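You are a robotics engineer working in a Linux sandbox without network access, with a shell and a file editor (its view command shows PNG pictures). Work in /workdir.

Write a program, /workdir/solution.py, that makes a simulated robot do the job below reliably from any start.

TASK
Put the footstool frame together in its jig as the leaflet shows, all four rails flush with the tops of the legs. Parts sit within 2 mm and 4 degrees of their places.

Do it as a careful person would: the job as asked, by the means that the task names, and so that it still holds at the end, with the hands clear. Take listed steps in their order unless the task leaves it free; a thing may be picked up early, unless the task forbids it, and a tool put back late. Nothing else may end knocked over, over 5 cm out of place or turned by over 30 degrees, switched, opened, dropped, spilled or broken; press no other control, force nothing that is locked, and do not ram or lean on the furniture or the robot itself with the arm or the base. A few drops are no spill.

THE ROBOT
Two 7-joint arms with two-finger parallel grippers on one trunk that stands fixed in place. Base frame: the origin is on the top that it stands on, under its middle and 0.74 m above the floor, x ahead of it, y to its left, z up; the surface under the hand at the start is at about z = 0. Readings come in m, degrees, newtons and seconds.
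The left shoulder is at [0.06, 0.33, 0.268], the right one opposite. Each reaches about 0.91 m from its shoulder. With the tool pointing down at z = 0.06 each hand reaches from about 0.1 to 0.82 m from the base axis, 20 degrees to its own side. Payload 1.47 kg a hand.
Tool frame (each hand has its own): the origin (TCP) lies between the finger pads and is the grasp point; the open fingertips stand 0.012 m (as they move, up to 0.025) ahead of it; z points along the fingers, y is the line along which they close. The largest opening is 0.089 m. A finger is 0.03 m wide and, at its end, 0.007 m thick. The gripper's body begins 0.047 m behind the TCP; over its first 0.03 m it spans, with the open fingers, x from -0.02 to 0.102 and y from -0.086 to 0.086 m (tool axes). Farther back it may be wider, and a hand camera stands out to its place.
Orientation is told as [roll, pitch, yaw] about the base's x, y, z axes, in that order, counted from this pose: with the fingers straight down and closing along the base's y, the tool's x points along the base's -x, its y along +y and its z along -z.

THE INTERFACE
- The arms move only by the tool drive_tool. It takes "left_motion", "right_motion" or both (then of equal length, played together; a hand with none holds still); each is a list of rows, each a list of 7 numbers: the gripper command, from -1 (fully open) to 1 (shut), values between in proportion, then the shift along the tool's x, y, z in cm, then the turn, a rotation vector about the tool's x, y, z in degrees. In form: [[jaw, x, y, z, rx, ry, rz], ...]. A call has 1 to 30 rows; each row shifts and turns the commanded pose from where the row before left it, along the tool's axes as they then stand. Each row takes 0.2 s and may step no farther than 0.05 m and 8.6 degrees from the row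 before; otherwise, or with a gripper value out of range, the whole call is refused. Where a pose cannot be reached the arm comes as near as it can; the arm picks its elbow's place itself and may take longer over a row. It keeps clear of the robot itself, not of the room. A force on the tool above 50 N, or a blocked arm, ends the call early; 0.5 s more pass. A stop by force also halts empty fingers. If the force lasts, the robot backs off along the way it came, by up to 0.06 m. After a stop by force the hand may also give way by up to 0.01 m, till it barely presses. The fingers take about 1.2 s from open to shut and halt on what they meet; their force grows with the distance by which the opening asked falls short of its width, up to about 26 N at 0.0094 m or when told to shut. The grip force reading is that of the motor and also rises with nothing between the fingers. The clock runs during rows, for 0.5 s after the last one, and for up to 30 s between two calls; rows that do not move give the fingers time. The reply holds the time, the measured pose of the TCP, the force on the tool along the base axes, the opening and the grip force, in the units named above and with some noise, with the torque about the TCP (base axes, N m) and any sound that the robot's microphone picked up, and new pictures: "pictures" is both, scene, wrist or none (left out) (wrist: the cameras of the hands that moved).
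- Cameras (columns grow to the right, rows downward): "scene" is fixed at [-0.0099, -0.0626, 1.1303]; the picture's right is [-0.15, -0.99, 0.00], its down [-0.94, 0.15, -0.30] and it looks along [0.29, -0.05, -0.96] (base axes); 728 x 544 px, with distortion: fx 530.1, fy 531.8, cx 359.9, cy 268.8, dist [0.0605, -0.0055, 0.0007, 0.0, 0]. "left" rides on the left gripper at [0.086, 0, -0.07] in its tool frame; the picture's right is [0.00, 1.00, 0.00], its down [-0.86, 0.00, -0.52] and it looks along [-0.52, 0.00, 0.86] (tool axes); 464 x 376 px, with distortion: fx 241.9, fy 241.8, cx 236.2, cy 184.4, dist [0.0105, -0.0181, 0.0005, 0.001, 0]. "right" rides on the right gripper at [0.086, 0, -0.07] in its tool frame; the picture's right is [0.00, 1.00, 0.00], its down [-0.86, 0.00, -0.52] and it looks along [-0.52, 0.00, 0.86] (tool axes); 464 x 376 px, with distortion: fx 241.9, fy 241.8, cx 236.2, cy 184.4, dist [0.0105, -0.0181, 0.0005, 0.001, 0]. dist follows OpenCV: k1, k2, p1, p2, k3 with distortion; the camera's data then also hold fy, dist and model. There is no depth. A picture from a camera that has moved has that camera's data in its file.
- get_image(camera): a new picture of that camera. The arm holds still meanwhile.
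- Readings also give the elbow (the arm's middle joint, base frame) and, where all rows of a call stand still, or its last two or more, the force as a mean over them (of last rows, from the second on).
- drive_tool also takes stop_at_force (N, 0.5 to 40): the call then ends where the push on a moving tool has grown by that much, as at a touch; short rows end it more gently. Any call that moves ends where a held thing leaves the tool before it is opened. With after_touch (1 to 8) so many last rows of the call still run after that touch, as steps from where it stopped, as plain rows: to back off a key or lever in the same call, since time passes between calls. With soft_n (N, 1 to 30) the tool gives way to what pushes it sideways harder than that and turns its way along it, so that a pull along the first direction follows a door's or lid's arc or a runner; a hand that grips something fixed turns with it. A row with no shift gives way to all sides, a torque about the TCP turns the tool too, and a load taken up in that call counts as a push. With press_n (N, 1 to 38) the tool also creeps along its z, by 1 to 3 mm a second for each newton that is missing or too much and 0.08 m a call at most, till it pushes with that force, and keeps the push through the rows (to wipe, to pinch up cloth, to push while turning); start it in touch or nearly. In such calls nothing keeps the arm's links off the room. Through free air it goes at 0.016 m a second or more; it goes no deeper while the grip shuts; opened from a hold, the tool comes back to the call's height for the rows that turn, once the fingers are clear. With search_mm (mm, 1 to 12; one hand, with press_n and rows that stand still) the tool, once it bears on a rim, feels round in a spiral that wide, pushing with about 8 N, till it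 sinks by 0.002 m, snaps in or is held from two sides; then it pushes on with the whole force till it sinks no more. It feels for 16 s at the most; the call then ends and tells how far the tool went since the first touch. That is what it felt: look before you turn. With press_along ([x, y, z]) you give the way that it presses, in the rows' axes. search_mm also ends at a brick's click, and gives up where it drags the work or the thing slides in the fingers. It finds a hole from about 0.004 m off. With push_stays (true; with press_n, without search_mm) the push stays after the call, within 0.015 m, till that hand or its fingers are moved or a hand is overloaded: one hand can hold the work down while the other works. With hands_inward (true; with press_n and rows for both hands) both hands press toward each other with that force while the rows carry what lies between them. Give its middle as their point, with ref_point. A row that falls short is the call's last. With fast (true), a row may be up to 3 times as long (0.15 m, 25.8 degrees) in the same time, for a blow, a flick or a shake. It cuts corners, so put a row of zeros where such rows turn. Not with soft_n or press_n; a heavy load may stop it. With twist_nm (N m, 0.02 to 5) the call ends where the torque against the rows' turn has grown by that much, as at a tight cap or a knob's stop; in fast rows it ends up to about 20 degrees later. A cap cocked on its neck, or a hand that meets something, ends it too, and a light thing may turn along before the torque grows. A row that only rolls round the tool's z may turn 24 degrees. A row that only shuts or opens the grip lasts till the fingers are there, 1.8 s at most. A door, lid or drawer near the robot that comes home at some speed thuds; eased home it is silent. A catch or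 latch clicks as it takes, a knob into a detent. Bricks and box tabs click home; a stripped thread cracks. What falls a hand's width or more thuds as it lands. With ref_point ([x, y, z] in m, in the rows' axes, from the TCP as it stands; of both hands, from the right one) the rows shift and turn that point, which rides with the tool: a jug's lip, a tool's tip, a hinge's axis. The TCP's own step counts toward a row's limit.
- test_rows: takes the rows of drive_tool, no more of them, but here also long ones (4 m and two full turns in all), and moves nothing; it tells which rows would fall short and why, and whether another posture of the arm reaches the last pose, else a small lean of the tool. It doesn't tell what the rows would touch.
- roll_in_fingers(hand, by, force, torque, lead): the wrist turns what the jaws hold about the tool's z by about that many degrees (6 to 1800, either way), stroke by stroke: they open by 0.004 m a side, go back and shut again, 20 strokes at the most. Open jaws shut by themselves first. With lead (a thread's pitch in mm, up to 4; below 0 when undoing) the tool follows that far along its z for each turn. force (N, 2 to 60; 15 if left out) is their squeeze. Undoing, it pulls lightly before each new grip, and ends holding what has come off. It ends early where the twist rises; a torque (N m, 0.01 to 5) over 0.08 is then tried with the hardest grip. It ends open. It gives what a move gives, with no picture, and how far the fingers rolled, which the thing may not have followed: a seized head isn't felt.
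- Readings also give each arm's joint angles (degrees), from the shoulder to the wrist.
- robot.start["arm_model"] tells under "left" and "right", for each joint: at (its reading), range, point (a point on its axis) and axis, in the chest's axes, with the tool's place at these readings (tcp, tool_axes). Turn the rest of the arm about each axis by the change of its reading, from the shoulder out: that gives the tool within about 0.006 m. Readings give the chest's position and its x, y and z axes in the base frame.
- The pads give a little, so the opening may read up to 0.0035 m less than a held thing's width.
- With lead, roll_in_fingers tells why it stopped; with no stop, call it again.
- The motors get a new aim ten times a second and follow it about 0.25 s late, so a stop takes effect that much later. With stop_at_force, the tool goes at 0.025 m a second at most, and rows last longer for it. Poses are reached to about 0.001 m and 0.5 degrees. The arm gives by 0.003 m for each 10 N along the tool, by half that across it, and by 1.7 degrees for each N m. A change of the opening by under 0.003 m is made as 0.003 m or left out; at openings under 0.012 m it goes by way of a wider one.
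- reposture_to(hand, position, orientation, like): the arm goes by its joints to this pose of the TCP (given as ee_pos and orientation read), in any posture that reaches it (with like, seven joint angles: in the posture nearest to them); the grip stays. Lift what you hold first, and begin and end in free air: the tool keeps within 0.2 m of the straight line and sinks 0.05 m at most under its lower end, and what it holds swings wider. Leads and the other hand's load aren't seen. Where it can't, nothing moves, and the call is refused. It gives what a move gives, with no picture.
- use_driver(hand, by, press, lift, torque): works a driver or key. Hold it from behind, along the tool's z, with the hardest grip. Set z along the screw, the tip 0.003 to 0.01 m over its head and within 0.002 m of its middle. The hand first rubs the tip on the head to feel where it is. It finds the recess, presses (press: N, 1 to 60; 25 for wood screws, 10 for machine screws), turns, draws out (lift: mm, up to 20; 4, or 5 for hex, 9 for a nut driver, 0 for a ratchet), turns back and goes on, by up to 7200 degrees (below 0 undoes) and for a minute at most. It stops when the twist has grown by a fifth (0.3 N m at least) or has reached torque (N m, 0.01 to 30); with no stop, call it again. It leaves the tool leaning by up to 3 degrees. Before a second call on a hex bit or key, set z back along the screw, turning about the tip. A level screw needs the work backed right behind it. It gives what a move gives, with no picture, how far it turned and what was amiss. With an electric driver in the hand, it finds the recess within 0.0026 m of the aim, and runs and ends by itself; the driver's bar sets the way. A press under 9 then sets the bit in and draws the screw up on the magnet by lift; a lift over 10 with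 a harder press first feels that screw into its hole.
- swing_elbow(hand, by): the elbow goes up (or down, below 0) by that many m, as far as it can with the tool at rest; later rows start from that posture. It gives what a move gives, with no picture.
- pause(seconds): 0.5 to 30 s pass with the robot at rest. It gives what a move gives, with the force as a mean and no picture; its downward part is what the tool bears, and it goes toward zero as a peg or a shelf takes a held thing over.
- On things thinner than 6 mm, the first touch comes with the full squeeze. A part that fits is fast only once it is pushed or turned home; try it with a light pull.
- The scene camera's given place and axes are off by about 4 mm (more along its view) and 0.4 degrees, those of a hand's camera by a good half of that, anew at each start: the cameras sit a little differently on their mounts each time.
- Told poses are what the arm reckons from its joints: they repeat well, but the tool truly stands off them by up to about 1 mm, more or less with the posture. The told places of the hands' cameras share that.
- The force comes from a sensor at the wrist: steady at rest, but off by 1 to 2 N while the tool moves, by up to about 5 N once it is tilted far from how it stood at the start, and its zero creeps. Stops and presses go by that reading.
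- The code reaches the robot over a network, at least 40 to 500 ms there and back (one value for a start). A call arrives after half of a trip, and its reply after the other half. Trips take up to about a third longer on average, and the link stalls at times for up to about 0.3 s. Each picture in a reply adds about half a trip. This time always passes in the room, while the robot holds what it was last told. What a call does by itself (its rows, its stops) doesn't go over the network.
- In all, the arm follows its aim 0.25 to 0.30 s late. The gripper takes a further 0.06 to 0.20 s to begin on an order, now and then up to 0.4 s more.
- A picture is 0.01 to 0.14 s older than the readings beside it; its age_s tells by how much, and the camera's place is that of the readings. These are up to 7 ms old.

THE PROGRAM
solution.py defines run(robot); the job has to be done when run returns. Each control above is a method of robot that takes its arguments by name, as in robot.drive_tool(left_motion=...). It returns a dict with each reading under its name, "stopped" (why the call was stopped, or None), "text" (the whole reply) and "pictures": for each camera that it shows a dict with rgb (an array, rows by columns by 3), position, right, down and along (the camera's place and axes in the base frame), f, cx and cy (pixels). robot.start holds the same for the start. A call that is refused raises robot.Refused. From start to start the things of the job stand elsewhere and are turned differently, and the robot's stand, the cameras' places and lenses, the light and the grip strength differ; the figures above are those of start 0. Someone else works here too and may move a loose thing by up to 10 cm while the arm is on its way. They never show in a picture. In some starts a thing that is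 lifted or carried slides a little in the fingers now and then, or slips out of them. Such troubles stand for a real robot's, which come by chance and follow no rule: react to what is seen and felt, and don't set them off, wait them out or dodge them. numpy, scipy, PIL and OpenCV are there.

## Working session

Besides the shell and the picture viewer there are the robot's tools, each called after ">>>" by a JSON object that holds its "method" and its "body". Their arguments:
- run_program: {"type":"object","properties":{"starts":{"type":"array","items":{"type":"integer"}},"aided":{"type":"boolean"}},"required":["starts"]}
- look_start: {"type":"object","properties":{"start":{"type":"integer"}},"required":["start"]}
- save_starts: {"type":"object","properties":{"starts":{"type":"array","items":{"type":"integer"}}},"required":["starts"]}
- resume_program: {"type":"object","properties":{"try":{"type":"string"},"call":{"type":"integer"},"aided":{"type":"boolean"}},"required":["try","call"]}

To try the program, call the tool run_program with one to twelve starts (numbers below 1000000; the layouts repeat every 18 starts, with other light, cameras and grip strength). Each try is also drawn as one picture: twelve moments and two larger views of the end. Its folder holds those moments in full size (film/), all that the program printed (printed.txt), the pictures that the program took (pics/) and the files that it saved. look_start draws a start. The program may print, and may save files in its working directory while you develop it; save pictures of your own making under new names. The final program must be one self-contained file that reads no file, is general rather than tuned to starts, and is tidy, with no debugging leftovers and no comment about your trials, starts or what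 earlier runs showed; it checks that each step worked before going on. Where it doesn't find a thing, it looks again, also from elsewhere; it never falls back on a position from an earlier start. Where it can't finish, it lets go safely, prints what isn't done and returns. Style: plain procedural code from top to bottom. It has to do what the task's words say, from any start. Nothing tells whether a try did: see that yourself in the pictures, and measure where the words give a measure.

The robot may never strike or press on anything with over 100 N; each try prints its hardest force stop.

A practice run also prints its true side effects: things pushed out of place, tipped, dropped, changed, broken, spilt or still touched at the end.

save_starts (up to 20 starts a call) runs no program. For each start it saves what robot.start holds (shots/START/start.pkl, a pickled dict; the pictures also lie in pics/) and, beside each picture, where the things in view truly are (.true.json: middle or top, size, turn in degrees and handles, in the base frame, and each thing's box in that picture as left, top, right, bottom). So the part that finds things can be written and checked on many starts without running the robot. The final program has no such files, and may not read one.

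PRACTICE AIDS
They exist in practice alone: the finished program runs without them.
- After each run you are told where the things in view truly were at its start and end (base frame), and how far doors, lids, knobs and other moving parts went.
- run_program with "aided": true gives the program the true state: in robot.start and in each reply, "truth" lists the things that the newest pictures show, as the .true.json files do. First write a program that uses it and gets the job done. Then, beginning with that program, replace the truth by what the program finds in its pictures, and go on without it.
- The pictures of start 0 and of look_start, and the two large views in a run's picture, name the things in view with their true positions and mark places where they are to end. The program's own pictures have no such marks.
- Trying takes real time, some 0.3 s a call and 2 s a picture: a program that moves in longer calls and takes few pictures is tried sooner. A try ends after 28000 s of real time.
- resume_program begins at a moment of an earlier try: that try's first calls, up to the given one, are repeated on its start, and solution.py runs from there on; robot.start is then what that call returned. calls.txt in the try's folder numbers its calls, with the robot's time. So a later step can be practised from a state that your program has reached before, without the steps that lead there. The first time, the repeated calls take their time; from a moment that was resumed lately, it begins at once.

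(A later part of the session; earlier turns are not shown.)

```bash
cd /workdir && cat src/4_plan.py
```

```text
# ---------------------------------------------------------------- choosing moves

PARK = (-30, 0.27, 0.42)
SYMMETRY = {"leg": (0, 90, 180, 270), "long": (0, 180), "short": (0, 180)}
BACK_OFF = 0.075


def seats(job, kind):
    """Where the parts of a kind belong."""
    across, along, level = NOTCH_AT["short"], NOTCH_AT["long"], FRAME_TOP - RAIL_HEIGHT / 2
    places = {"leg": [shift(x, y, FRAME_TOP - LEG_HEIGHT / 2) for x in (across, -across) for y in (-along, along)],
              "long": [shift(x, 0, level) @ turn(Z, 90) for x in (across, -across)],
              "short": [shift(0, y, level) for y in (-along, along)]}
    return [job["jig"] @ place for place in places[kind]]


def open_seats(job, kind):
    taken = [part["pose"] for part in job["parts"] if part["state"] == "seated" and part["kind"] == kind]
    return [seat for seat in seats(job, kind) if all(apart(seat, pose)[0] > 0.03 for pose in taken)]


def upright(pose):
    return pose[2, 2] > 0.95


def grasps(kind, pose, seating):
    """Ways to take a part as it rests: the tool's pose on it, the width gripped, and a cost. Those for seating are
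    deep, nearly straight down, and keep a rail's nearer end in the camera's sight."""
    axis, frame = np.abs(pose[2, :3]).argmax(), np.eye(4)
    standing_leg = kind == "leg" and axis == 2
    up, along = np.eye(3)[axis] * np.sign(pose[2, axis]), Z if kind == "leg" and axis != 2 else X
    frame[:3, :3] = np.column_stack([along, np.cross(up, along), up])
    length, width, tall = np.abs(np.diff(SHAPES[kind]["bounds"], axis=0)[0] @ frame[:3, :3])
    if standing_leg:
        yaws, offsets, depths = SYMMETRY[kind], [0], [0.049]
    elif seating:
        yaws, offsets, depths = (0, 180), [0.04, 0.055] if kind == "long" else [0.028], [0.03]
    else:
        yaws, offsets, depths = (0, 180), np.linspace(-1, 1, 7) * (length / 2 - 0.02), [0.03, 0.0085][:1 + (axis == 2)]
    fingers = finger_boxes(width)
    tips, body = skin(fingers[:1], 1), skin(np.vstack([PALM, fingers[[3, 7]]]), 0.01)
    found = []
    for yaw, offset, depth, pitch in itertools.product(yaws, offsets, depths, steps(15 if seating else 45, 15)):
        tool = frame @ turn(Z, yaw) @ shift(-offset, 0, tall / 2) @ turn(Y, pitch) @ DOWN
        reach = tall / 2 - (moved(inv(frame) @ tool, tips)[:, 2]).min()
        tool = shift(*up * (reach - min(depth, tall - 0.003))) @ tool
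        if distance_to_box(moved(tool, body), SHAPES[kind]["bounds"]).min() > 0.004:
            found.append((tool, width, abs(pitch) / 15 + 20 * abs(offset) + 3 * (depth < 0.01)))
    return found


def effort(job, hand, tools, opening, skip=(), lift=OVER_PARTS):
    """For each tool pose, how hard it is to come in, work there and lift away; infinite where it can't be done."""
    tools, points = np.array(tools), hand_points(opening)
    cost = np.zeros(len(tools))
    above = raised(tools, lift)
    for poses in (tools, tools @ shift(z=-0.03), tools @ shift(z=-BACK_OFF), above):
        left = np.nonzero(np.isfinite(cost))[0]
        if len(left):
            joints, reached = postures(job["arms"][hand], poses[left])
            room = room_for_points(job, hand, poses[left], points, skip)
            arm_room = room_for_arm(job, hand, joints, points)
            spare = np.degrees(np.abs(joints[..., None] - job["arms"][hand]["limits"]).min(2))
            spare = np.minimum(spare[:, :6].min(1), 170 - np.degrees(np.abs(joints[:, 6])))
            here = (0.012 / np.maximum(room, 1e-4) + 0.01 / np.maximum(arm_room, 1e-4) + 20 / (np.abs(spare) + 3)
                    + np.degrees(np.abs(joints[:, 6])) / 200)
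            cost[left] = np.maximum(cost[left], np.where(reached & (room > 0.002) & (arm_room > 0.004) & (spare > 0.5), here, np.inf))
    return cost


def with_hands_parked(job):
    return dict(job, reading={**job["reading"], **job["parked"]})


def ways_to_take(job, hand, part, seating):
    """The grasps that a hand can use on a loose part, each with its cost and the opening to come down with."""
    found, ways = [], grasps(part["kind"], part["pose"], seating)
    tools, width = [part["pose"] @ way[0] for way in ways], ways[0][1]
    for spare, extra in ((0.02, 0.0), (0.011, 0.5), (0.006, 1.5)):
        costs = effort(job, hand, tools, width + spare, [part])
        found += [(cost + way[2] + extra, way[0], width + spare) for cost, way in zip(costs, ways) if np.isfinite(cost)]
    best = {id(grasp): (cost, grasp, opening) for cost, grasp, opening in sorted(found, key=lambda way: -way[0])}
    return sorted(best.values(), key=lambda way: way[0])


def best_seat(job, hand, kind, grasp):
    """The open seat, turned as suits the hand best with this grasp, and its cost."""
    places = [(seat @ turn(Z, yaw), rank) for rank, seat in enumerate(open_seats(job, kind)) for yaw in SYMMETRY[kind]]
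    width = LEG_WIDTH if kind == "leg" else RAIL_THICK
    costs = effort(job, hand, [place @ grasp for place, _ in places], width + 0.015) + [0.3 * rank for _, rank in places]
    return places[costs.argmin()][0], costs.min()


def seating_moves(job, part):
    """Ways to take a loose part and seat it directly, best first."""
    moves = []
    for hand in HANDS if upright(part["pose"]) else ():
        for cost, grasp, opening in ways_to_take(job, hand, part, seating=True):
            cost += best_seat(job, hand, part["kind"], grasp)[1]
            moves.append({"cost": cost, "hand": hand, "part": part, "grasp": grasp, "opening": opening})
    return sorted((move for move in moves if np.isfinite(move["cost"])), key=lambda move: move["cost"])


def free_spots(job, part):
    """Upright poses on the table for a part, well clear of everything else."""
    shape = SHAPES[part["kind"]]
    spots = np.array([shift(x, job["jig"][1, 3] + y, shape["bounds"][1, 2]) @ turn(Z, yaw) for yaw in range(0, 360, 45)
                      for x in np.arange(0.13, 0.54, 0.05) for y in steps(0.5, 0.05)])
    cloud = moved(spots, skin(shape["bounds"][None], 0.03))
    room = np.min([distance_to_box(moved(inv(pose), cloud), bounds).min(1) for pose, bounds in obstacles(job, [part])], axis=0)
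    return spots[(room > 0.04) & (cloud[..., 0].max(1) < 0.62) & (cloud[..., 0].min(1) > 0.05)]


def best_spot(job, hand, part, grasp, opening):
    """Where a hand can stand a part so that it can be seated from there, and the cost; None if nowhere."""
    spots = free_spots(job, part)
    spots = spots[(spots @ grasp)[:, 2, 2] < -0.3]
    if len(spots) == 0:
        return None, np.inf
    costs = effort(job, hand, spots @ grasp, opening, [part]) + np.linalg.norm(spots[:, :2, 3] - part["pose"][:2, 3], axis=1)
    for index in np.argsort(costs)[:12]:
        there = dict(part, pose=spots[index], state="loose")
        if np.isfinite(costs[index]) and seating_moves(dict(job, parts=[there if one is part else one for one in job["parts"]]), there):
            return spots[index], costs[index]
    return None, np.inf


def standing_moves(job, part):
    """Ways to take a loose part by any grasp and stand it where it can be taken for seating."""
    ways = sorted(((way, hand) for hand in HANDS for way in ways_to_take(job, hand, part, seating=False)),
                  key=lambda entry: entry[0][0])
    for (cost, grasp, opening), hand in [entry for entry in ways if entry[0][1][2, 2] < -0.3][:12]:
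        spot, more = best_spot(job, hand, part, grasp, opening)
        if spot is not None:
            yield {"cost": cost + more, "hand": hand, "part": part, "grasp": grasp, "opening": opening, "spot": spot}


def with_hand_at(job, hand, joints, opening):
    return dict(job, reading={**job["reading"], hand + "_joint angles": np.degrees(joints), hand + "_gripper_width": opening})


def best_meeting(job, giver, part, grasp, width):
    """A pose in the air at which the other hand can take a part over with a grasp for seating, and that grasp."""
    taker, kind = other_hand(giver), part["kind"]
    ways = [way for way in grasps(kind, np.eye(4), seating=True) if abs(way[0][2, 2]) > 0.99]
    lengthwise = turn(Y, 90) if kind == "leg" else np.eye(4)
    poses = np.array([shift(0.36, y, 0.36) @ turn(Z, yaw) @ turn(Y, tilt) @ turn(X, roll) @ lengthwise
                      for y in (0, -0.1, 0.1) for yaw in range(0, 360, 30) for tilt in ((-45, 45) if kind == "leg" else (0,))
                      for roll in range(0, 360, 90 if kind == "leg" else 15)])
    giving = effort(job, giver, poses @ grasp, width + 0.03, [part], lift=0.0)
    poses, giving = poses[np.isfinite(giving)], giving[np.isfinite(giving)]
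    options = [(cost + more + way[2], pose, way) for way in ways if len(poses)
               for pose, cost, more in zip(poses, giving, effort(job, taker, poses @ way[0], way[1] + 0.03, [part], lift=0.0))]
    for cost, pose, (second, second_width, _) in sorted(options, key=lambda option: option[0])[:25]:
        joints = postures(job["arms"][giver], [pose @ grasp])[0][0]
        there = with_hand_at(job, giver, joints, width + 0.02)
        if np.isfinite(cost + effort(there, taker, [pose @ second], second_width + 0.025, [part], lift=0.0)[0]):
            return pose, second, cost
    return None, None, np.inf


def passing_moves(job, part):
    """Ways to take a loose part and turn it upright by passing it to the other hand."""
    ways = sorted(((way, hand) for hand in HANDS for way in ways_to_take(job, hand, part, seating=False)),
                  key=lambda entry: entry[0][0] - 40 * min(np.linalg.norm(entry[0][1][:3, 3]), 0.06))
    for (cost, grasp, opening), hand in ways[:12]:
        pose, second, more = best_meeting(job, hand, part, grasp, gripped_width(part["kind"], grasp))
        if pose is not None:
            yield {"cost": cost + more, "hand": hand, "part": part, "grasp": grasp, "opening": opening, "pass": True}


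def gripped_width(kind, grasp):
    return np.abs(np.diff(SHAPES[kind]["bounds"], axis=0)[0]) @ np.abs(grasp[:3, 1]).round()


def possible_moves(job, kind):
    """Moves toward seating one more part of a kind: directly, else by way of a better place or grasp, else by
    first taking away a neighbour."""
    job = with_hands_parked(job)
    loose = [part for part in job["parts"] if part["state"] == "loose"]
    wanted = [part for part in loose if part["kind"] == kind]
    yield from sorted((move for part in wanted for move in seating_moves(job, part)[:3]), key=lambda move: move["cost"])
    for moves in (standing_moves, passing_moves):
        for part in wanted:
            yield from moves(job, part)
    for part in sorted(loose, key=lambda one: min(apart(one["pose"], other["pose"])[0] for other in wanted))[len(wanted):][:2]:
        yield from standing_moves(job, part)
```

```bash
cd /workdir && cat src/5_task.py
```

```text
# ---------------------------------------------------------------- looking

SURVEY = [(-40, 0.30, 0.42, 0, 15), (0, 0.36, 0.42, 0, 15), (35, 0.36, 0.42, 0, 15), (72, 0.30, 0.42, 0, 15),
          (50, 0.34, 0.40, 110, 5), (-20, 0.36, 0.40, -80, 5)]
SECOND_SURVEY = [(-70, 0.30, 0.36, 0, 10), (-30, 0.42, 0.36, 0, 20), (15, 0.46, 0.38, 0, 20), (50, 0.46, 0.36, 0, 10),
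                 (60, 0.32, 0.34, 60, 0), (10, 0.26, 0.34, -60, 0)]


def look(job, hand, tag=''):
    job["reading"] = job["robot"].pause(seconds=0.5)
    view = make_view(job, hand, job["robot"].get_image(camera=hand)["pictures"][hand], opening_of(job, hand))
    view["reading"] = tool_of(job, hand)
    keep(tag, view, job)  # dev
    return view


def commanded(view, tool):
    """The pose to ask for so that the tool comes to a pose found in this view."""
    return view["reading"] @ inv(view["tool"]) @ tool


def park(job, hand):
    goal = pose_by_base(job, hand, *PARK)
    return apart(job["aim"][hand], goal)[0] < 0.01 or travel(job, hand, goal)


def ease_elbow(job, hand):
    """Bring an empty arm that stands high back to the posture that the plans reckon with."""
    if job["load"][hand] is None and abs(np.degrees(joints_of(job, hand)[2])) > 10:
        reposture(job, hand, job["aim"][hand])


def tour(job, stations):
    """Views from both hands at the given stations."""
    views = []
    for hand in HANDS:
        park(job, other_hand(hand))
        set_jaw(job, hand, OPEN)
        for station in stations:
            if travel(job, hand, pose_by_base(job, hand, *station)):
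                views.append(look(job, hand, 'tour'))
        park(job, hand)
        ease_elbow(job, hand)
    return views


def sits_right(job, part):
    """Whether a part is in one of its seats, well within what the task allows."""
    for seat, yaw in itertools.product(seats(job, part["kind"]), SYMMETRY[part["kind"]]):
        distance, angle = apart(seat @ turn(Z, yaw), part["pose"])
        if distance < 0.004 and angle < 4:
            return True
    return False


def remeasure(job, views, part):
    """Fit a seated part anew; returns whether it was seen where it belongs."""
    spreads = (0.0007, 0.0007, 0.0003, 0.15, 0.15, 1 if part["kind"] == "leg" else 0.4)
    pose, share, count = refine(views, part["kind"], part["pose"], spreads, bodies_of(job, part), (2, 1.5))
    note('remeasure', part["kind"], show(inv(job["jig"]) @ pose), round(share, 2), count)  # dev
    if share > 0.45 and count > 40:
        part["pose"] = pose
    return share > 0.45 or count <= 40


def survey(job):
    """Find everything afresh, looking from more places if something is missing."""
    views = []
    for stations in (SURVEY, SECOND_SURVEY):
        views += tour(job, stations)
        if job["jig"] is None:
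            find_jig(job, views)
        if job["jig"] is None:
            continue
        if job["leaflet"] is None:
            job["leaflet"] = find_leaflet(views)
        job["parts"] = [part for part in job["parts"] if part["state"] == "seated"]
        for kind, count in COUNT.items():
            missing = count - sum(part["kind"] == kind for part in job["parts"])
            if missing:
                job["parts"] += [{"kind": kind, "pose": pose, "state": "loose"}
                                 for pose in find_parts(views, kind, TABLE, bodies_of(job, None), missing)]
        if len(job["parts"]) == sum(COUNT.values()):
            return


def recheck(job, view, part):
    """Fit a loose part anew in a close view; it counts as lost if it is no longer there."""
    pose, share, count = refine([view], part["kind"], part["pose"], (0.003, 0.003, 0.0005, 0.1, 0.1, 2),
                                bodies_of(job, part), (5, 3, 2, 1.5))
    note('recheck', part["kind"], show(inv(part["pose"]) @ pose), round(share, 2), count)  # dev
    if count > 30 and share > 0.5:
        part["pose"] = pose
        return True
    if count > 60 and share < 0.3:
        part["state"] = "lost"
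    return False


# ---------------------------------------------------------------- taking and letting go

OPEN = 0.0888


def holds(job, hand):
    part = job["load"][hand]
    return abs(opening_of(job, hand) + 0.001 - part["width"]) < 0.004


def measure_grip(job, view, part, spreads, reaches=(3, 2, 1.5), start=None):
    """A held part's pose in the tool frame, and the share of its edges found there."""
    pose = view["tool"] @ (part["grip"] if start is None else start)
    pose, share, count = refine([view], part["kind"], pose, spreads, reaches=reaches, frame=view["tool"])
    return inv(view["tool"]) @ pose, share * (count > 15)


def follow_grip(job, view, part):
    """Keep track of a held part that may have slid in the fingers; returns whether it was seen."""
    grip, share = measure_grip(job, view, part, (0.003, 0.0003, 0.003, 0.1, 2, 0.15))
    slides = np.array([view["tool"] @ shift(x, 0, z) @ turn(Y, pitch) @ part["grip"] for x in steps(0.012, 0.0015)
                       for z in steps(0.016, 0.002) for pitch in steps(8, 1)])
    start = inv(view["tool"]) @ best_match([view], part["kind"], slides)
    slid, slid_share = measure_grip(job, view, part, (0.003, 0.0003, 0.003, 0.1, 2, 0.15), start=start)
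    note('grip', show(grip @ inv(part["grip"])), round(share, 2), 'slid', show(slid @ inv(part["grip"])), round(slid_share, 2))  # dev
    if slid_share > share + 0.05:
        grip, share = slid, slid_share
    distance, angle = apart(inv(grip), inv(part["grip"]))
    if distance < 0.001 and angle < 0.7:
        grip, share = measure_grip(job, view, part, (0.0005, 0.0003, 0.0002, 0.1, 0.15, 0.15), (2, 1.5))
    if share > 0.4:
        part["grip"], part["pose"] = grip, view["tool"] @ grip
    note('   grip now', show(grip), round(share, 2))  # dev
    return share > 0.4


def back_away(job, hand):
    drive(job, hand, [job["aim"][hand] @ shift(z=-0.01)], step=0.005)
    drive(job, hand, [job["aim"][hand] @ shift(z=0.01 - BACK_OFF)], step=0.02)


def let_go(job, hand, opening):
    """Open the fingers and draw them off the part."""
    part, job["load"][hand] = job["load"][hand], None
    set_jaw(job, hand, part["width"] + 0.006)
    if opening > part["width"] + 0.009:
        set_jaw(job, hand, opening)
    back_away(job, hand)


def close_on(job, hand, part, grasp, z_spread):
    """Grip a part that lies between the fingers and see how it sits; returns whether it is held."""
    set_jaw(job, hand, 0)
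    part["grip"], part["width"] = inv(grasp), gripped_width(part["kind"], grasp)
    job["load"][hand] = part
    view = look(job, hand, 'gripped')
    start = inv(view["tool"]) @ part["pose"]
    start[1, 3] = part["grip"][1, 3]
    grip, share = measure_grip(job, view, part, (0.002, 0.001, z_spread, 0.2, 0.2, 0.5), (5, 3, 2, 1.5), start)
    note('gripped', opening_of(job, hand), job["reading"][hand + "_grip_force"], show(grip), round(share, 2), force_of(job, hand))  # dev
    part["grip"] = grip
    return holds(job, hand)


def take(job, move):
    """Pick up a loose part; returns whether it is in the hand."""
    hand, part, grasp = move["hand"], move["part"], move["grasp"]
    above = part["pose"] @ grasp @ shift(z=-BACK_OFF)
    set_jaw(job, hand, move["opening"])
    if not travel(job, hand, raised(above, max(0, 0.33 - above[2, 3]))):
        return False
    ease_elbow(job, hand)
    if not in_reach(job, hand, [above, part["pose"] @ grasp]) or not travel(job, hand, above):
        return False
    view = look(job, hand, 'above')
    near = [other for other in job["parts"] if other["state"] == "loose" and apart(other["pose"], part["pose"])[0] < 0.2]
    seen = [recheck(job, view, other) or other is not part for other in near]
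    if not all(seen) or any(other["state"] == "lost" for other in near):
        part["state"] = "lost"
        return False
    goal = commanded(view, part["pose"] @ grasp)
    drive(job, hand, [goal @ shift(z=-BACK_OFF)])
    if drive(job, hand, [goal], step=0.005, stop_at_force=6) and recheck(job, look(job, hand, 'around'), part):
        if close_on(job, hand, part, grasp, 0.0005):
            part["state"] = "held"
            drive(job, hand, [raised(job["aim"][hand], 0.01)], step=0.005)
            return drive(job, hand, [raised(job["aim"][hand], 0.04)], step=0.02)
        job["load"][hand] = None
        set_jaw(job, hand, move["opening"])
    part["state"] = "lost"
    back_away(job, hand)
    return False


def lower_to_rest(job, hand, goal):
    """Go down until the load rests on something; returns how far above the goal that is."""
    if job["aim"][hand][2, 3] < goal[2, 3] + 0.004 or drive(job, hand, [raised(goal, 0.003)], step=0.003, stop_at_force=4):
        drive(job, hand, [raised(goal, -0.003)], step=0.0007, stop_at_force=3)
    note('rests', round((tool_of(job, hand) - goal)[2, 3] * 1000, 1), force_of(job, hand))  # dev
    return tool_of(job, hand)[2, 3] - goal[2, 3]


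def stand_down(job, hand, spot, opening):
    """Put the held part on a spot of the table."""
    part = job["load"][hand]
    if not travel(job, hand, raised(spot, 0.03) @ inv(part["grip"])):
        return False
    view = look(job, hand, 'spot')
    follow_grip(job, view, part)
    goal = commanded(view, spot @ inv(part["grip"]))
    drive(job, hand, [raised(goal, 0.02)], step=0.01)
    lower_to_rest(job, hand, goal)
    part["pose"], part["state"] = spot, "loose"
    let_go(job, hand, opening)
    return True


def pass_over(job, giver):
    """Pass the held part to the other hand in the air; returns whether that one has it now."""
    part, taker = job["load"][giver], other_hand(giver)
    first = dict(part)
    pose, grasp, _ = best_meeting(with_hands_parked(job), giver, part, inv(part["grip"]), part["width"])
    if pose is None or not travel(job, giver, pose @ inv(part["grip"])):
        return False
    if not follow_grip(job, look(job, giver, 'offer'), part):
        return False
    set_jaw(job, taker, gripped_width(part["kind"], grasp) + 0.025)
    if not travel(job, taker, part["pose"] @ grasp @ shift(z=-BACK_OFF)):
        return False
    for back in (0.04, 0.0, 0.0):
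        view = look(job, taker, 'meet')
        pose, share, count = refine([view], part["kind"], part["pose"], (0.002, 0.002, 0.002, 1, 1, 1), reaches=(6, 4, 2, 1.5))
        note('meet', show(inv(part["pose"]) @ pose), share, count)  # dev
        part["pose"] = pose
        if share < 0.4 or not drive(job, taker, [commanded(view, pose @ grasp @ shift(z=-back))], step=0.005, stop_at_force=5):
            back_away(job, taker)
            return False
    if not close_on(job, taker, part, grasp, 0.001):
        let_go(job, taker, OPEN)
        part.update(first)
        return False
    job["load"][giver] = first
    let_go(job, giver, first["width"] + 0.02)
    return park(job, giver)


# ---------------------------------------------------------------- seating

RIMS = {"leg": [JIG_TOP - POCKET_FLOOR], "long": [RAIL_HEIGHT], "short": [RAIL_HEIGHT, RAIL_HEIGHT / 2]}


def fitted_seat(job, kind, seat, rim):
    """A seat moved to suit the parts that are in the jig, for passing the rim at that height above it."""
    if kind == "leg":
        return seat
    joints = []
    for end in moved(seat, np.outer([-1, 1], NOTCH_AT[kind] * X)):
        legs = [moved(part["pose"], [[0, 0, LEG_HEIGHT / 2 - RAIL_HEIGHT / 2]])[0]
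                for part in job["parts"] if part["state"] == "seated" and part["kind"] == "leg"]
        notches = [notch for part in job["parts"] if part["state"] == "seated" and part["kind"] == "long"
                   for notch in moved(part["pose"], np.outer([-1, 1], NOTCH_AT["long"] * X))]
        nearest = [min(points, key=lambda point: np.linalg.norm(point - end)) for points in (legs, notches) if points]
        joints.append(nearest[0] if kind == "long" else np.average(nearest, axis=0, weights=(3, 1) if rim > 0.02 else (1, 3)))
    way = joints[1] - joints[0]
    return shift(*np.mean(joints, axis=0)[:2], seat[2, 3]) @ turn(Z, np.degrees(np.arctan2(way[1], way[0])))


def sight_seat(job, hand):
    """A view placed against the jig, with the held part and the parts close below measured in it."""
    part, view = job["load"][hand], look(job, hand, 'seat')
    if not holds(job, hand) or not follow_grip(job, view, part):
        return None
    locate(job, view)
    part["pose"] = view["tool"] @ part["grip"]
    for other in job["parts"]:
        if part["kind"] != "leg" and other["state"] == "seated" and apart(other["pose"], view["camera"])[0] < 0.23:
            remeasure(job, [view], other)
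    return view


def pass_rim(job, hand, seat, rim):
    """Tap the held part on a rim, a little differently each time, until it goes in. Returns the last view."""
    part = job["load"][hand]
    kind, first = part["kind"], rim == RIMS[part["kind"]][0]
    for attempt in range(40):
        if attempt % 4 == 0:
            if attempt and first:
                drive(job, hand, [raised(job["aim"][hand], 0.012)], step=0.006)
            view = sight_seat(job, hand)
            if view is None:
                return None
        aside = 0.00025 * np.sqrt(attempt) * np.exp(2.4j * attempt)
        target = fitted_seat(job, kind, seat, rim)
        hover = commanded(view, raised(target, rim + 0.002) @ shift(aside.real, aside.imag) @ inv(part["grip"]))
        if attempt % 4 == 0 and first:
            drive(job, hand, [raised(hover, 0.008)], step=0.01, degrees=3)
        drive(job, hand, [hover], step=0.003, stop_at_force=4)
        free = force_of(job, hand)[2]
        def err(): return show(inv(target) @ view["tool"] @ inv(view["reading"]) @ tool_of(job, hand) @ part["grip"])  # dev
        before = err()  # dev
        arrived = drive(job, hand, [raised(hover, -0.005)], step=0.0008, stop_at_force=2.5)
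        note('tap', attempt, before, err(), arrived, round(force_of(job, hand)[2] - free, 1), job["reading"][hand + "_wrist_torque"])  # dev
        if not holds(job, hand):
            return None
        if arrived and force_of(job, hand)[2] - free < 1.3:
            return view
        drive(job, hand, [hover], step=0.003)
    return None


def seat_load(job, hand):
    """Put the held part into a seat and let go; returns whether it is in."""
    part = job["load"][hand]
    kind = part["kind"]
    seat, cost = best_seat(with_hands_parked(job), hand, kind, inv(part["grip"]))
    if not np.isfinite(cost) or not travel(job, hand, raised(seat, RIMS[kind][0] + 0.02) @ inv(part["grip"])):
        return False
    for rim in RIMS[kind]:
        view = pass_rim(job, hand, seat, rim)
        if view is None:
            return False
        target = fitted_seat(job, kind, seat, rim)
        goal = commanded(view, target @ inv(part["grip"]))
        if rim != RIMS[kind][-1]:
            drive(job, hand, [raised(goal, RIMS[kind][-1] + 0.003)], step=0.003, stop_at_force=4)
    if lower_to_rest(job, hand, goal) > 0.0025:
        return False
    part["pose"], part["state"] = target, "seated"
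    let_go(job, hand, part["width"] + 0.02)
    set_jaw(job, hand, OPEN)
    view = look(job, hand, 'seated')
    locate(job, view)
    for other in job["parts"]:
        if other["state"] == "seated" and apart(other["pose"], part["pose"])[0] < 0.14:
            remeasure(job, [view], other)
    return True


# ---------------------------------------------------------------- the job

def carry_out(job, move):
    hand = move["hand"]
    note('MOVE', hand, move["part"]["kind"], show(move["part"]["pose"]), show(move["grasp"]), round(move["cost"], 1), move["opening"], list(move)[5:])  # dev
    park(job, other_hand(hand))
    if not take(job, move):
        return False
    if "spot" in move:
        return stand_down(job, hand, move["spot"], move["opening"])
    if "pass" in move:
        if not pass_over(job, hand):
            return False
        hand = other_hand(hand)
    return seat_load(job, hand)


def run(robot):
    job = {"robot": robot, "reading": robot.start, "arms": {hand: arm_model(robot.start, hand) for hand in HANDS},
           "jig": None, "leaflet": None, "parts": [], "load": dict.fromkeys(HANDS), "jaw": dict.fromkeys(HANDS, -1.0),
           "camera_error": dict.fromkeys(HANDS, np.eye(4))}
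    job["aim"] = {hand: tool_of(job, hand) for hand in HANDS}
    job["parked"] = {hand + "_joint angles": np.degrees(postures(job["arms"][hand], [pose_by_base(job, hand, *PARK)])[0][0])
                     for hand in HANDS}
    _JOB['job'] = job  # dev
    try:  # dev
        work(job)
    finally:  # dev
        dump()  # dev


def work(job):
    for hand in HANDS:
        drive(job, hand, [raised(job["aim"][hand], PARK[2] - job["aim"][hand][2, 3])])
    for hand in HANDS:
        reposture(job, hand, pose_by_base(job, hand, *PARK))
    survey(job)
    for kind in COUNT:
        while open_seats(job, kind):
            move = next(possible_moves(job, kind), None)
            if move is None or not carry_out(job, move):
                note('FAILED')
                for hand in HANDS: look(job, hand, 'failed')
                return
    for hand in HANDS:
        park(job, hand)
    note('DONE')
```

```bash
cd /workdir && ls runs runs/009_start9 && cat runs/009_start9/printed.txt && cat runs/009_start9/calls.txt | tail -40 && cat lib.py data.py
```

```text
runs:
002_start0
004_start0
005_start0
006_start1
007_start108
007_start110
007_start111
007_start112
007_start113
007_start114
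007_start115
007_start116
007_start117
008_start118
008_start119
008_start120
008_start121
008_start122
008_start123
008_start124
008_start125
009_start9

runs/009_start9:
calls.txt
film
film.png
log.pkl
pics
printed.txt
solution.py
[82|102] jig (330.7 -99.8 0.3 | -0.00 -0.01 0.02) 0.97 (-0.7 0.1 2.7 | 0.21 -0.08 0.04) (1.6 -1.6 0.0 | 0.13 0.25 0.35)
[82|103] leaflet (482.4 -11.4 5.1 | -0.01 30.00 -3.64) 0.95 625
[82|107] found leg (427.8 230.4 74.9 | -0.02 0.00 79.24) 0.89
[82|107] found leg (356.3 121.6 74.8 | -0.02 0.02 83.93) 0.88
[82|107] found leg (182.2 76.2 74.6 | -0.01 0.02 22.69) 0.86
[82|107] found leg (293.0 152.7 74.9 | 0.01 -0.00 79.01) 0.85
[82|112] found long (394.2 -342.7 17.9 | 0.00 0.01 5.51) 0.88
[82|112] found long (362.3 -291.4 17.8 | 0.00 0.00 -0.80) 0.88
[82|117] found short (324.8 -400.9 18.3 | -0.00 0.01 8.25) 0.88
[82|117] found short (281.4 -540.1 18.5 | 0.01 -0.00 157.65) 0.85
[82|126] MOVE left leg (427.8 230.4 74.9 | -0.02 0.00 79.24) (0.0 0.0 50.0 | 180.00 0.00 -90.00) 1.8 0.06 []
[117|150] recheck leg (-0.0 1.2 -0.4 | 0.01 -0.01 -0.04) 0.96 134
[117|150] recheck leg (-0.6 1.7 -0.8 | 0.00 0.04 -0.62) 0.93 227
[117|150] recheck leg (-0.4 1.1 0.0 | -0.00 0.00 0.13) 0.96 31
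[123|156] recheck leg (-0.2 1.2 -0.0 | -0.02 -0.04 -0.04) 0.8 148
[126|161] gripped 0.04 27.7 (-1.3 0.5 50.4 | 179.83 0.05 -89.93) 0.85 [-0.2 -0.1  0.2]
[136|176] grip (-0.1 0.0 0.1 | -0.00 0.26 0.04) 0.97 slid (-0.1 0.0 0.1 | -0.00 0.26 0.04) 0.97
[136|176]    grip now (-1.2 0.5 50.4 | 179.72 0.04 -89.90) 0.96
[136|176] locate [ 1.63 -0.4  -0.45  0.01 -0.05 -0.04] 1.0 168
[141|183] tap 0 (0.5 -0.2 16.1 | -0.14 -0.12 0.03) (0.4 0.0 11.3 | -0.04 -0.22 0.03) True 1.1 [0.06, -0.04, 0.01]
[142|184] not arrived left 8.3 0.2 stopped in row 3 (left hand): the force on the tool changed by as much as was asked; the commanded pose now lies on the row's line, as far along as the tool got
[142|184] rests 11.2 [-0.1  0.2 -1.3]
[142|184] FAILED
51 65.4 s drive_tool
52 66.5 s pause
53 66.6 s get_image
54 66.9 s test_rows
55 73.6 s drive_tool
56 76.5 s drive_tool
57 77.6 s pause
58 77.7 s get_image
59 78.0 s test_rows
60 81.8 s drive_tool
61 109.5 s drive_tool
62 109.7 s test_rows
63 112.8 s drive_tool
64 114.0 s reposture_to
65 114.2 s test_rows
66 114.3 s test_rows
67 115.8 s drive_tool
68 116.9 s pause
69 117.0 s get_image
70 118.1 s drive_tool
71 121.8 s drive_tool
72 122.9 s pause
73 123.0 s get_image
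74 125.2 s drive_tool
75 126.3 s pause
76 126.4 s get_image
77 127.6 s drive_tool
78 128.7 s drive_tool
79 129.0 s test_rows
80 135.0 s drive_tool
81 136.1 s pause
82 136.3 s get_image
83 137.7 s drive_tool
84 139.0 s drive_tool
85 141.0 s drive_tool
86 142.2 s drive_tool
87 143.3 s pause
88 143.5 s get_image
89 144.7 s pause
90 144.8 s get_image
import os
os.environ['OMP_NUM_THREADS']=os.environ['OPENBLAS_NUM_THREADS']='1'
for f in ('0_dev','1_base','2_arm','3_vision','4_plan','5_task'):
    if os.path.exists(f'/workdir/src/{f}.py'): exec(compile(open(f'/workdir/src/{f}.py').read(),f,'exec'))
from data import *
import pickle,glob,json,numpy as np
np.set_printoptions(precision=3,suppress=True,linewidth=170)
RUNS=sorted(glob.glob('runs/00[678]_start*'),key=lambda r:int(r.split('start')[1])%18)
NAME={'slotted leg':'leg','long oak rail':'long','short walnut rail':'short','footstool leaflet':'leaflet'}
def truth(k):
    T=[]
    for f in glob.glob(f'shots/{k%18}/pics/*.true.json'):
        for t in json.load(open(f))['things']:
            if t['name'] in NAME and not any(np.allclose(t['centre'],u[1],atol=.003) for u in T): T.append((NAME[t['name']],np.array(t['centre']),t['yaw']))
    if k%18==15 and sum(t[0]=='short' for t in T)<2: T.append(('short',np.array([0.196,-0.224,0.018]),-19.))
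    return T
def log(r): return pickle.load(open(r+'/log.pkl','rb'))
def num(r): return int(r.split('start')[1])
```

```bash
cd /workdir && cp solution.py tmp/solution_009.py && cat > solution.py <<'EOF'
import numpy as np
def run(robot):
    def p(tag, r):
        print(tag, np.round(np.array(r['left_ee_pos'])*1000,1), r['left_orientation'], r['left_wrist_force'], r['left_wrist_torque'], r['left_gripper_width'], r['stopped'], r['t'])
    p('start', robot.start)
    print(robot.start['text'])
    p('pause', robot.pause(seconds=1))
    for i in range(20):
        r = robot.drive_tool(left_motion=[[1,0,0,0.1,0,0,0]])
        p('step%d'%i, r)
        r = robot.pause(seconds=0.6)
        p('   pause', r)
        if r['left_wrist_force'][2] > 5: break
    print(r['text'])
EOF
```

```text
(no output)
```

>>> {"method": "resume_program", "body": {"try": "009_start9", "call": 84}}

```text
start 9: the program ran to its end; ended at 181 s after 39 calls; force stops 0; side effects: stool leg is still touched; picture: runs/010_start9/film.png
truly, at the start (base frame, m): slotted leg middle [0.292, 0.153, 0.075], turned -100.0 degrees; slotted leg middle [0.356, 0.122, 0.075], turned -96.0 degrees; slotted leg middle [0.427, 0.231, 0.075], turned 79.0 degrees; long oak rail middle [0.362, -0.292, 0.018], turned -1.0 degrees; short walnut rail middle [0.324, -0.401, 0.018], turned -172.0 degrees; long oak rail middle [0.394, -0.343, 0.018], turned 5.0 degrees; short walnut rail middle [0.281, -0.541, 0.018], turned 158.0 degrees; footstool leaflet middle [0.578, -0.018, 0.133], turned -94.0 degrees
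truly, at the end (base frame, m): slotted leg middle [0.292, 0.153, 0.075], turned -100.0 degrees; slotted leg middle [0.181, 0.076, 0.075], turned 113.0 degrees; slotted leg middle [0.356, 0.122, 0.075], turned -96.0 degrees; slotted leg middle [0.406, -0.205, 0.087], turned 0.0 degrees; long oak rail middle [0.362, -0.292, 0.018], turned -1.0 degrees; short walnut rail middle [0.324, -0.401, 0.018], turned -172.0 degrees; long oak rail middle [0.394, -0.343, 0.018], turned 5.0 degrees; short walnut rail middle [0.281, -0.541, 0.018], turned 158.0 degrees; footstool leaflet middle [0.578, -0.018, 0.133], turned -94.0 degrees
se [ 405.  -204.9  141.7] [0.0, -0.1, 90.0] [0.0, 0.1, -1.3] [0.0, 0.0, 0.01] 0.04 None 163.9
step11 [ 405.  -205.   139.8] [0.0, -0.1, 90.0] [0.0, 0.0, -1.3] [0.01, 0.01, 0.01] 0.04 None 164.7
   pause [ 405.1 -205.   140.1] [0.0, -0.1, 90.0] [0.0, 0.1, -1.3] [0.0, 0.0, 0.01] 0.04 None 166.0
step12 [ 405.1 -205.   139.6] [0.0, -0.1, 90.0] [0.0, 0.0, -1.5] [0.0, 0.0, 0.01] 0.04 None 166.8
   pause [ 405.1 -205.   139.6] [0.0, -0.1, 90.0] [0.2, 0.1, -1.1] [-0.01, 0.03, 0.01] 0.04 None 168.1
step13 [ 405.1 -205.1  139.3] [0.0, -0.1, 90.0] [0.0, 0.0, -1.1] [0.07, 0.01, 0.02] 0.04 None 169.0
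   pause [ 405.1 -205.1  139.1] [0.0, -0.1, 90.0] [0.1, -0.1, -1.2] [0.03, 0.03, 0.01] 0.04 None 170.2
step14 [ 405.1 -205.3  136.9] [0.0, -0.2, 90.0] [-0.1, 0.3, -1.1] [-0.04, -0.02, 0.0] 0.04 None 171.1
   pause [ 405.2 -205.3  137.2] [0.0, -0.1, 90.0] [0.0, 0.1, -1.2] [-0.01, 0.01, 0.0] 0.04 None 172.3
step15 [ 405.2 -205.3  136.7] [0.0, -0.1, 90.0] [0.0, 0.2, -1.0] [-0.01, 0.02, 0.0] 0.04 None 173.2
   pause [ 405.2 -205.3  136.7] [0.0, -0.1, 90.0] [0.0, 0.2, -1.3] [-0.02, 0.0, 0.0] 0.04 None 174.4
step16 [ 405.2 -205.4  136.6] [0.0, -0.2, 90.1] [-0.6, 1.0, 1.8] [0.02, 0.02, 0.0] 0.04 None 175.3
   pause [ 405.2 -205.3  136.6] [0.0, -0.1, 90.1] [-0.3, 0.6, 2.8] [0.0, 0.02, 0.01] 0.04 None 176.5
step17 [ 405.2 -205.3  136.6] [0.0, -0.1, 90.1] [-0.7, 1.4, 4.2] [0.01, 0.02, 0.01] 0.04 None 177.4
   pause [ 405.2 -205.3  136.6] [0.0, -0.1, 90.1] [-0.5, 1.3, 4.3] [0.01, 0.06, 0.01] 0.04 None 178.6
step18 [ 405.2 -205.3  136.6] [0.0, -0.1, 90.1] [-1.0, 2.0, 5.7] [0.06, 0.05, 0.01] 0.04 None 179.5
   pause [ 405.2 -205.4  136.6] [0.0, -0.1, 90.1] [-1.0, 2.0, 5.8] [0.06, 0.07, 0.01] 0.04 None 180.7
t: 180.7
left_ee_pos: [0.4052, -0.2054, 0.1366]
left_orientation: [0.0, -0.1, 90.1]
left_wrist_force: [-1.0, 2.0, 5.8]
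left_mean force: [-0.95, 1.95, 5.73]
left_wrist_torque: [0.06, 0.07, 0.01]
left_gripper_width: 0.04
left_grip_force: 27.7
left_joint angles: [41.5, 39.6, 22.3, 78.7, -15.6, 64.8, -24.1]
left_elbow: [0.2151, 0.1671, 0.4627]
right_ee_pos: [0.2943, -0.465, 0.4208]
right_orientation: [0.1, 0.2, 150.3]
right_wrist_force: [0.2, -0.1, 0.3]
right_mean force: [0.3, -0.07, 0.16]
right_wrist_torque: [0.03, 0.02, 0.0]
right_gripper_width: 0.0889
right_grip_force: 0.0
right_joint angles: [-21.9, -36.6, -4.6, 117.0, -2.9, 99.3, 3.6]
right_elbow: [-0.0649, -0.285, 0.534]
chest position: [0.0001, 0.0001, 0.268]
chest axes: [[1.0, 0.0, 0.0001], [0.0, 1.0, 0.0], [-0.0001, 0.0, 1.0]]
```

```bash
cd /workdir && cat runs/010_start9/printed.txt | head -60
```

```text
start [ 405.2 -205.4  152.5] [0.0, -0.1, 90.1] [0.0, -0.1, -1.5] [0.01, 0.0, -0.01] 0.04 None 139.0
t: 139.0
left_ee_pos: [0.4052, -0.2054, 0.1525]
left_orientation: [0.0, -0.1, 90.1]
left_wrist_force: [0.0, -0.1, -1.5]
left_wrist_torque: [0.01, 0.0, -0.01]
left_gripper_width: 0.04
left_grip_force: 27.6
left_joint angles: [41.5, 38.8, 22.5, 77.3, -15.2, 66.9, -24.4]
left_elbow: [0.2121, 0.1681, 0.466]
right_ee_pos: [0.2943, -0.465, 0.4207]
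right_orientation: [0.1, 0.2, 150.3]
right_wrist_force: [0.1, 0.1, 0.0]
right_wrist_torque: [0.0, 0.01, 0.0]
right_gripper_width: 0.0889
right_grip_force: 0.0
right_joint angles: [-21.9, -36.6, -4.6, 117.0, -2.9, 99.3, 3.6]
right_elbow: [-0.0649, -0.285, 0.534]
left joints allow a turn about the tool's z of: [160.0, -220.0]
chest position: [0.0001, 0.0001, 0.268]
chest axes: [[1.0, 0.0, 0.0], [0.0, 1.0, 0.0], [0.0, 0.0, 1.0]]
pause [ 405.1 -205.5  152.8] [0.0, -0.1, 90.0] [0.0, 0.2, -1.6] [-0.04, 0.0, -0.01] 0.04 None 140.6
step0 [ 405.1 -205.5  151.2] [0.0, -0.1, 90.0] [-0.1, 0.0, -1.5] [0.01, -0.01, 0.01] 0.04 None 141.5
   pause [ 405.1 -205.6  151.5] [0.0, -0.1, 90.0] [0.1, 0.2, -1.2] [-0.02, 0.03, 0.0] 0.04 None 142.7
step1 [ 405.1 -205.6  151. ] [0.0, -0.1, 90.0] [0.0, 0.1, -1.3] [-0.01, 0.01, 0.0] 0.04 None 143.6
   pause [ 405.1 -205.6  151. ] [0.0, -0.1, 90.0] [-0.1, 0.1, -1.7] [-0.02, -0.02, 0.0] 0.04 None 144.8
step2 [ 404.9 -205.7  149.3] [0.0, -0.1, 90.0] [-0.2, 0.1, -1.3] [0.0, -0.03, 0.01] 0.04 None 145.7
   pause [ 404.9 -205.7  149.6] [0.0, -0.1, 90.0] [-0.2, 0.2, -1.4] [-0.02, -0.03, 0.01] 0.04 None 146.9
step3 [ 405.  -205.7  149.1] [0.0, -0.1, 90.0] [-0.3, 0.4, -1.4] [-0.05, -0.04, 0.01] 0.04 None 147.8
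   pause [ 404.9 -205.7  149.1] [0.0, -0.1, 90.0] [-0.4, 0.1, -1.4] [0.0, -0.06, 0.01] 0.04 None 149.0
step4 [ 405.3 -205.6  148.2] [-0.1, -0.2, 90.1] [0.1, 0.9, 0.8] [0.05, 0.02, 0.02] 0.04 None 149.9
   pause [ 405.2 -205.4  147.9] [-0.1, -0.2, 90.1] [0.2, 0.9, 0.0] [0.01, -0.01, 0.02] 0.04 None 151.1
step5 [ 404.8 -205.   146.1] [0.0, -0.2, 90.0] [0.2, 0.3, -1.3] [-0.02, 0.04, 0.01] 0.04 None 152.0
   pause [ 404.9 -205.   146.4] [0.0, -0.2, 90.1] [0.1, 0.3, -1.5] [0.01, 0.03, 0.02] 0.04 None 153.2
step6 [ 404.9 -205.   145.7] [0.0, -0.2, 90.0] [0.2, 0.5, -1.1] [-0.01, 0.05, 0.02] 0.04 None 154.1
   pause [ 405.1 -205.   145.6] [0.0, -0.1, 90.0] [-0.2, 0.2, -1.2] [0.0, -0.01, 0.01] 0.04 None 155.3
step7 [ 404.9 -205.1  143.8] [0.0, -0.2, 90.0] [0.0, 0.1, -1.4] [-0.02, 0.0, 0.0] 0.04 None 156.2
   pause [ 405.  -205.2  144.1] [0.0, -0.1, 90.0] [0.1, 0.0, -1.6] [-0.01, 0.02, 0.01] 0.04 None 157.4
step8 [ 405.1 -205.2  143.6] [0.0, -0.1, 90.1] [0.1, 0.3, -1.4] [-0.06, 0.02, 0.01] 0.04 None 158.3
   pause [ 405.  -205.1  143.6] [0.0, -0.1, 90.0] [0.3, 0.1, -1.5] [-0.03, 0.05, 0.01] 0.04 None 159.5
step9 [ 404.9 -205.1  142.1] [0.0, -0.2, 90.0] [0.0, -0.1, -1.0] [0.02, 0.01, 0.01] 0.04 None 160.6
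   pause [ 405.  -205.1  142.4] [0.0, -0.1, 90.0] [0.1, -0.1, -1.1] [0.02, 0.02, 0.01] 0.04 None 161.8
step10 [ 405.  -205.1  141.9] [0.0, -0.1, 90.0] [0.1, -0.1, -1.2] [0.02, 0.02, 0.01] 0.04 None 162.6
   pause [ 405.  -204.9  141.7] [0.0, -0.1, 90.0] [0.0, 0.1, -1.3] [0.0, 0.0, 0.01] 0.04 None 163.9
step11 [ 405.  -205.   139.8] [0.0, -0.1, 90.0] [0.0, 0.0, -1.3] [0.01, 0.01, 0.01] 0.04 None 164.7
   pause [ 405.1 -205.   140.1] [0.0, -0.1, 90.0] [0.0, 0.1, -1.3] [0.0, 0.0, 0.01] 0.04 None 166.0
step12 [ 405.1 -205.   139.6] [0.0, -0.1, 90.0] [0.0, 0.0, -1.5] [0.0, 0.0, 0.01] 0.04 None 166.8
   pause [ 405.1 -205.   139.6] [0.0, -0.1, 90.0] [0.2, 0.1, -1.1] [-0.01, 0.03, 0.01] 0.04 None 168.1
step13 [ 405.1 -205.1  139.3] [0.0, -0.1, 90.0] [0.0, 0.0, -1.1] [0.07, 0.01, 0.02] 0.04 None 169.0
   pause [ 405.1 -205.1  139.1] [0.0, -0.1, 90.0] [0.1, -0.1, -1.2] [0.03, 0.03, 0.01] 0.04 None 170.2
step14 [ 405.1 -205.3  136.9] [0.0, -0.2, 90.0] [-0.1, 0.3, -1.1] [-0.04, -0.02, 0.0] 0.04 None 171.1
   pause [ 405.2 -205.3  137.2] [0.0, -0.1, 90.0] [0.0, 0.1, -1.2] [-0.01, 0.01, 0.0] 0.04 None 172.3
step15 [ 405.2 -205.3  136.7] [0.0, -0.1, 90.0] [0.0, 0.2, -1.0] [-0.01, 0.02, 0.0] 0.04 None 173.2
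   pause [ 405.2 -205.3  136.7] [0.0, -0.1, 90.0] [0.0, 0.2, -1.3] [-0.02, 0.0, 0.0] 0.04 None 174.4
step16 [ 405.2 -205.4  136.6] [0.0, -0.2, 90.1] [-0.6, 1.0, 1.8] [0.02, 0.02, 0.0] 0.04 None 175.3
   pause [ 405.2 -205.3  136.6] [0.0, -0.1, 90.1] [-0.3, 0.6, 2.8] [0.0, 0.02, 0.01] 0.04 None 176.5
step17 [ 405.2 -205.3  136.6] [0.0, -0.1, 90.1] [-0.7, 1.4, 4.2] [0.01, 0.02, 0.01] 0.04 None 177.4
   pause [ 405.2 -205.3  136.6] [0.0, -0.1, 90.1] [-0.5, 1.3, 4.3] [0.01, 0.06, 0.01] 0.04 None 178.6
step18 [ 405.2 -205.3  136.6] [0.0, -0.1, 90.1] [-1.0, 2.0, 5.7] [0.06, 0.05, 0.01] 0.04 None 179.5
   pause [ 405.2 -205.4  136.6] [0.0, -0.1, 90.1] [-1.0, 2.0, 5.8] [0.06, 0.07, 0.01] 0.04 None 180.7
```

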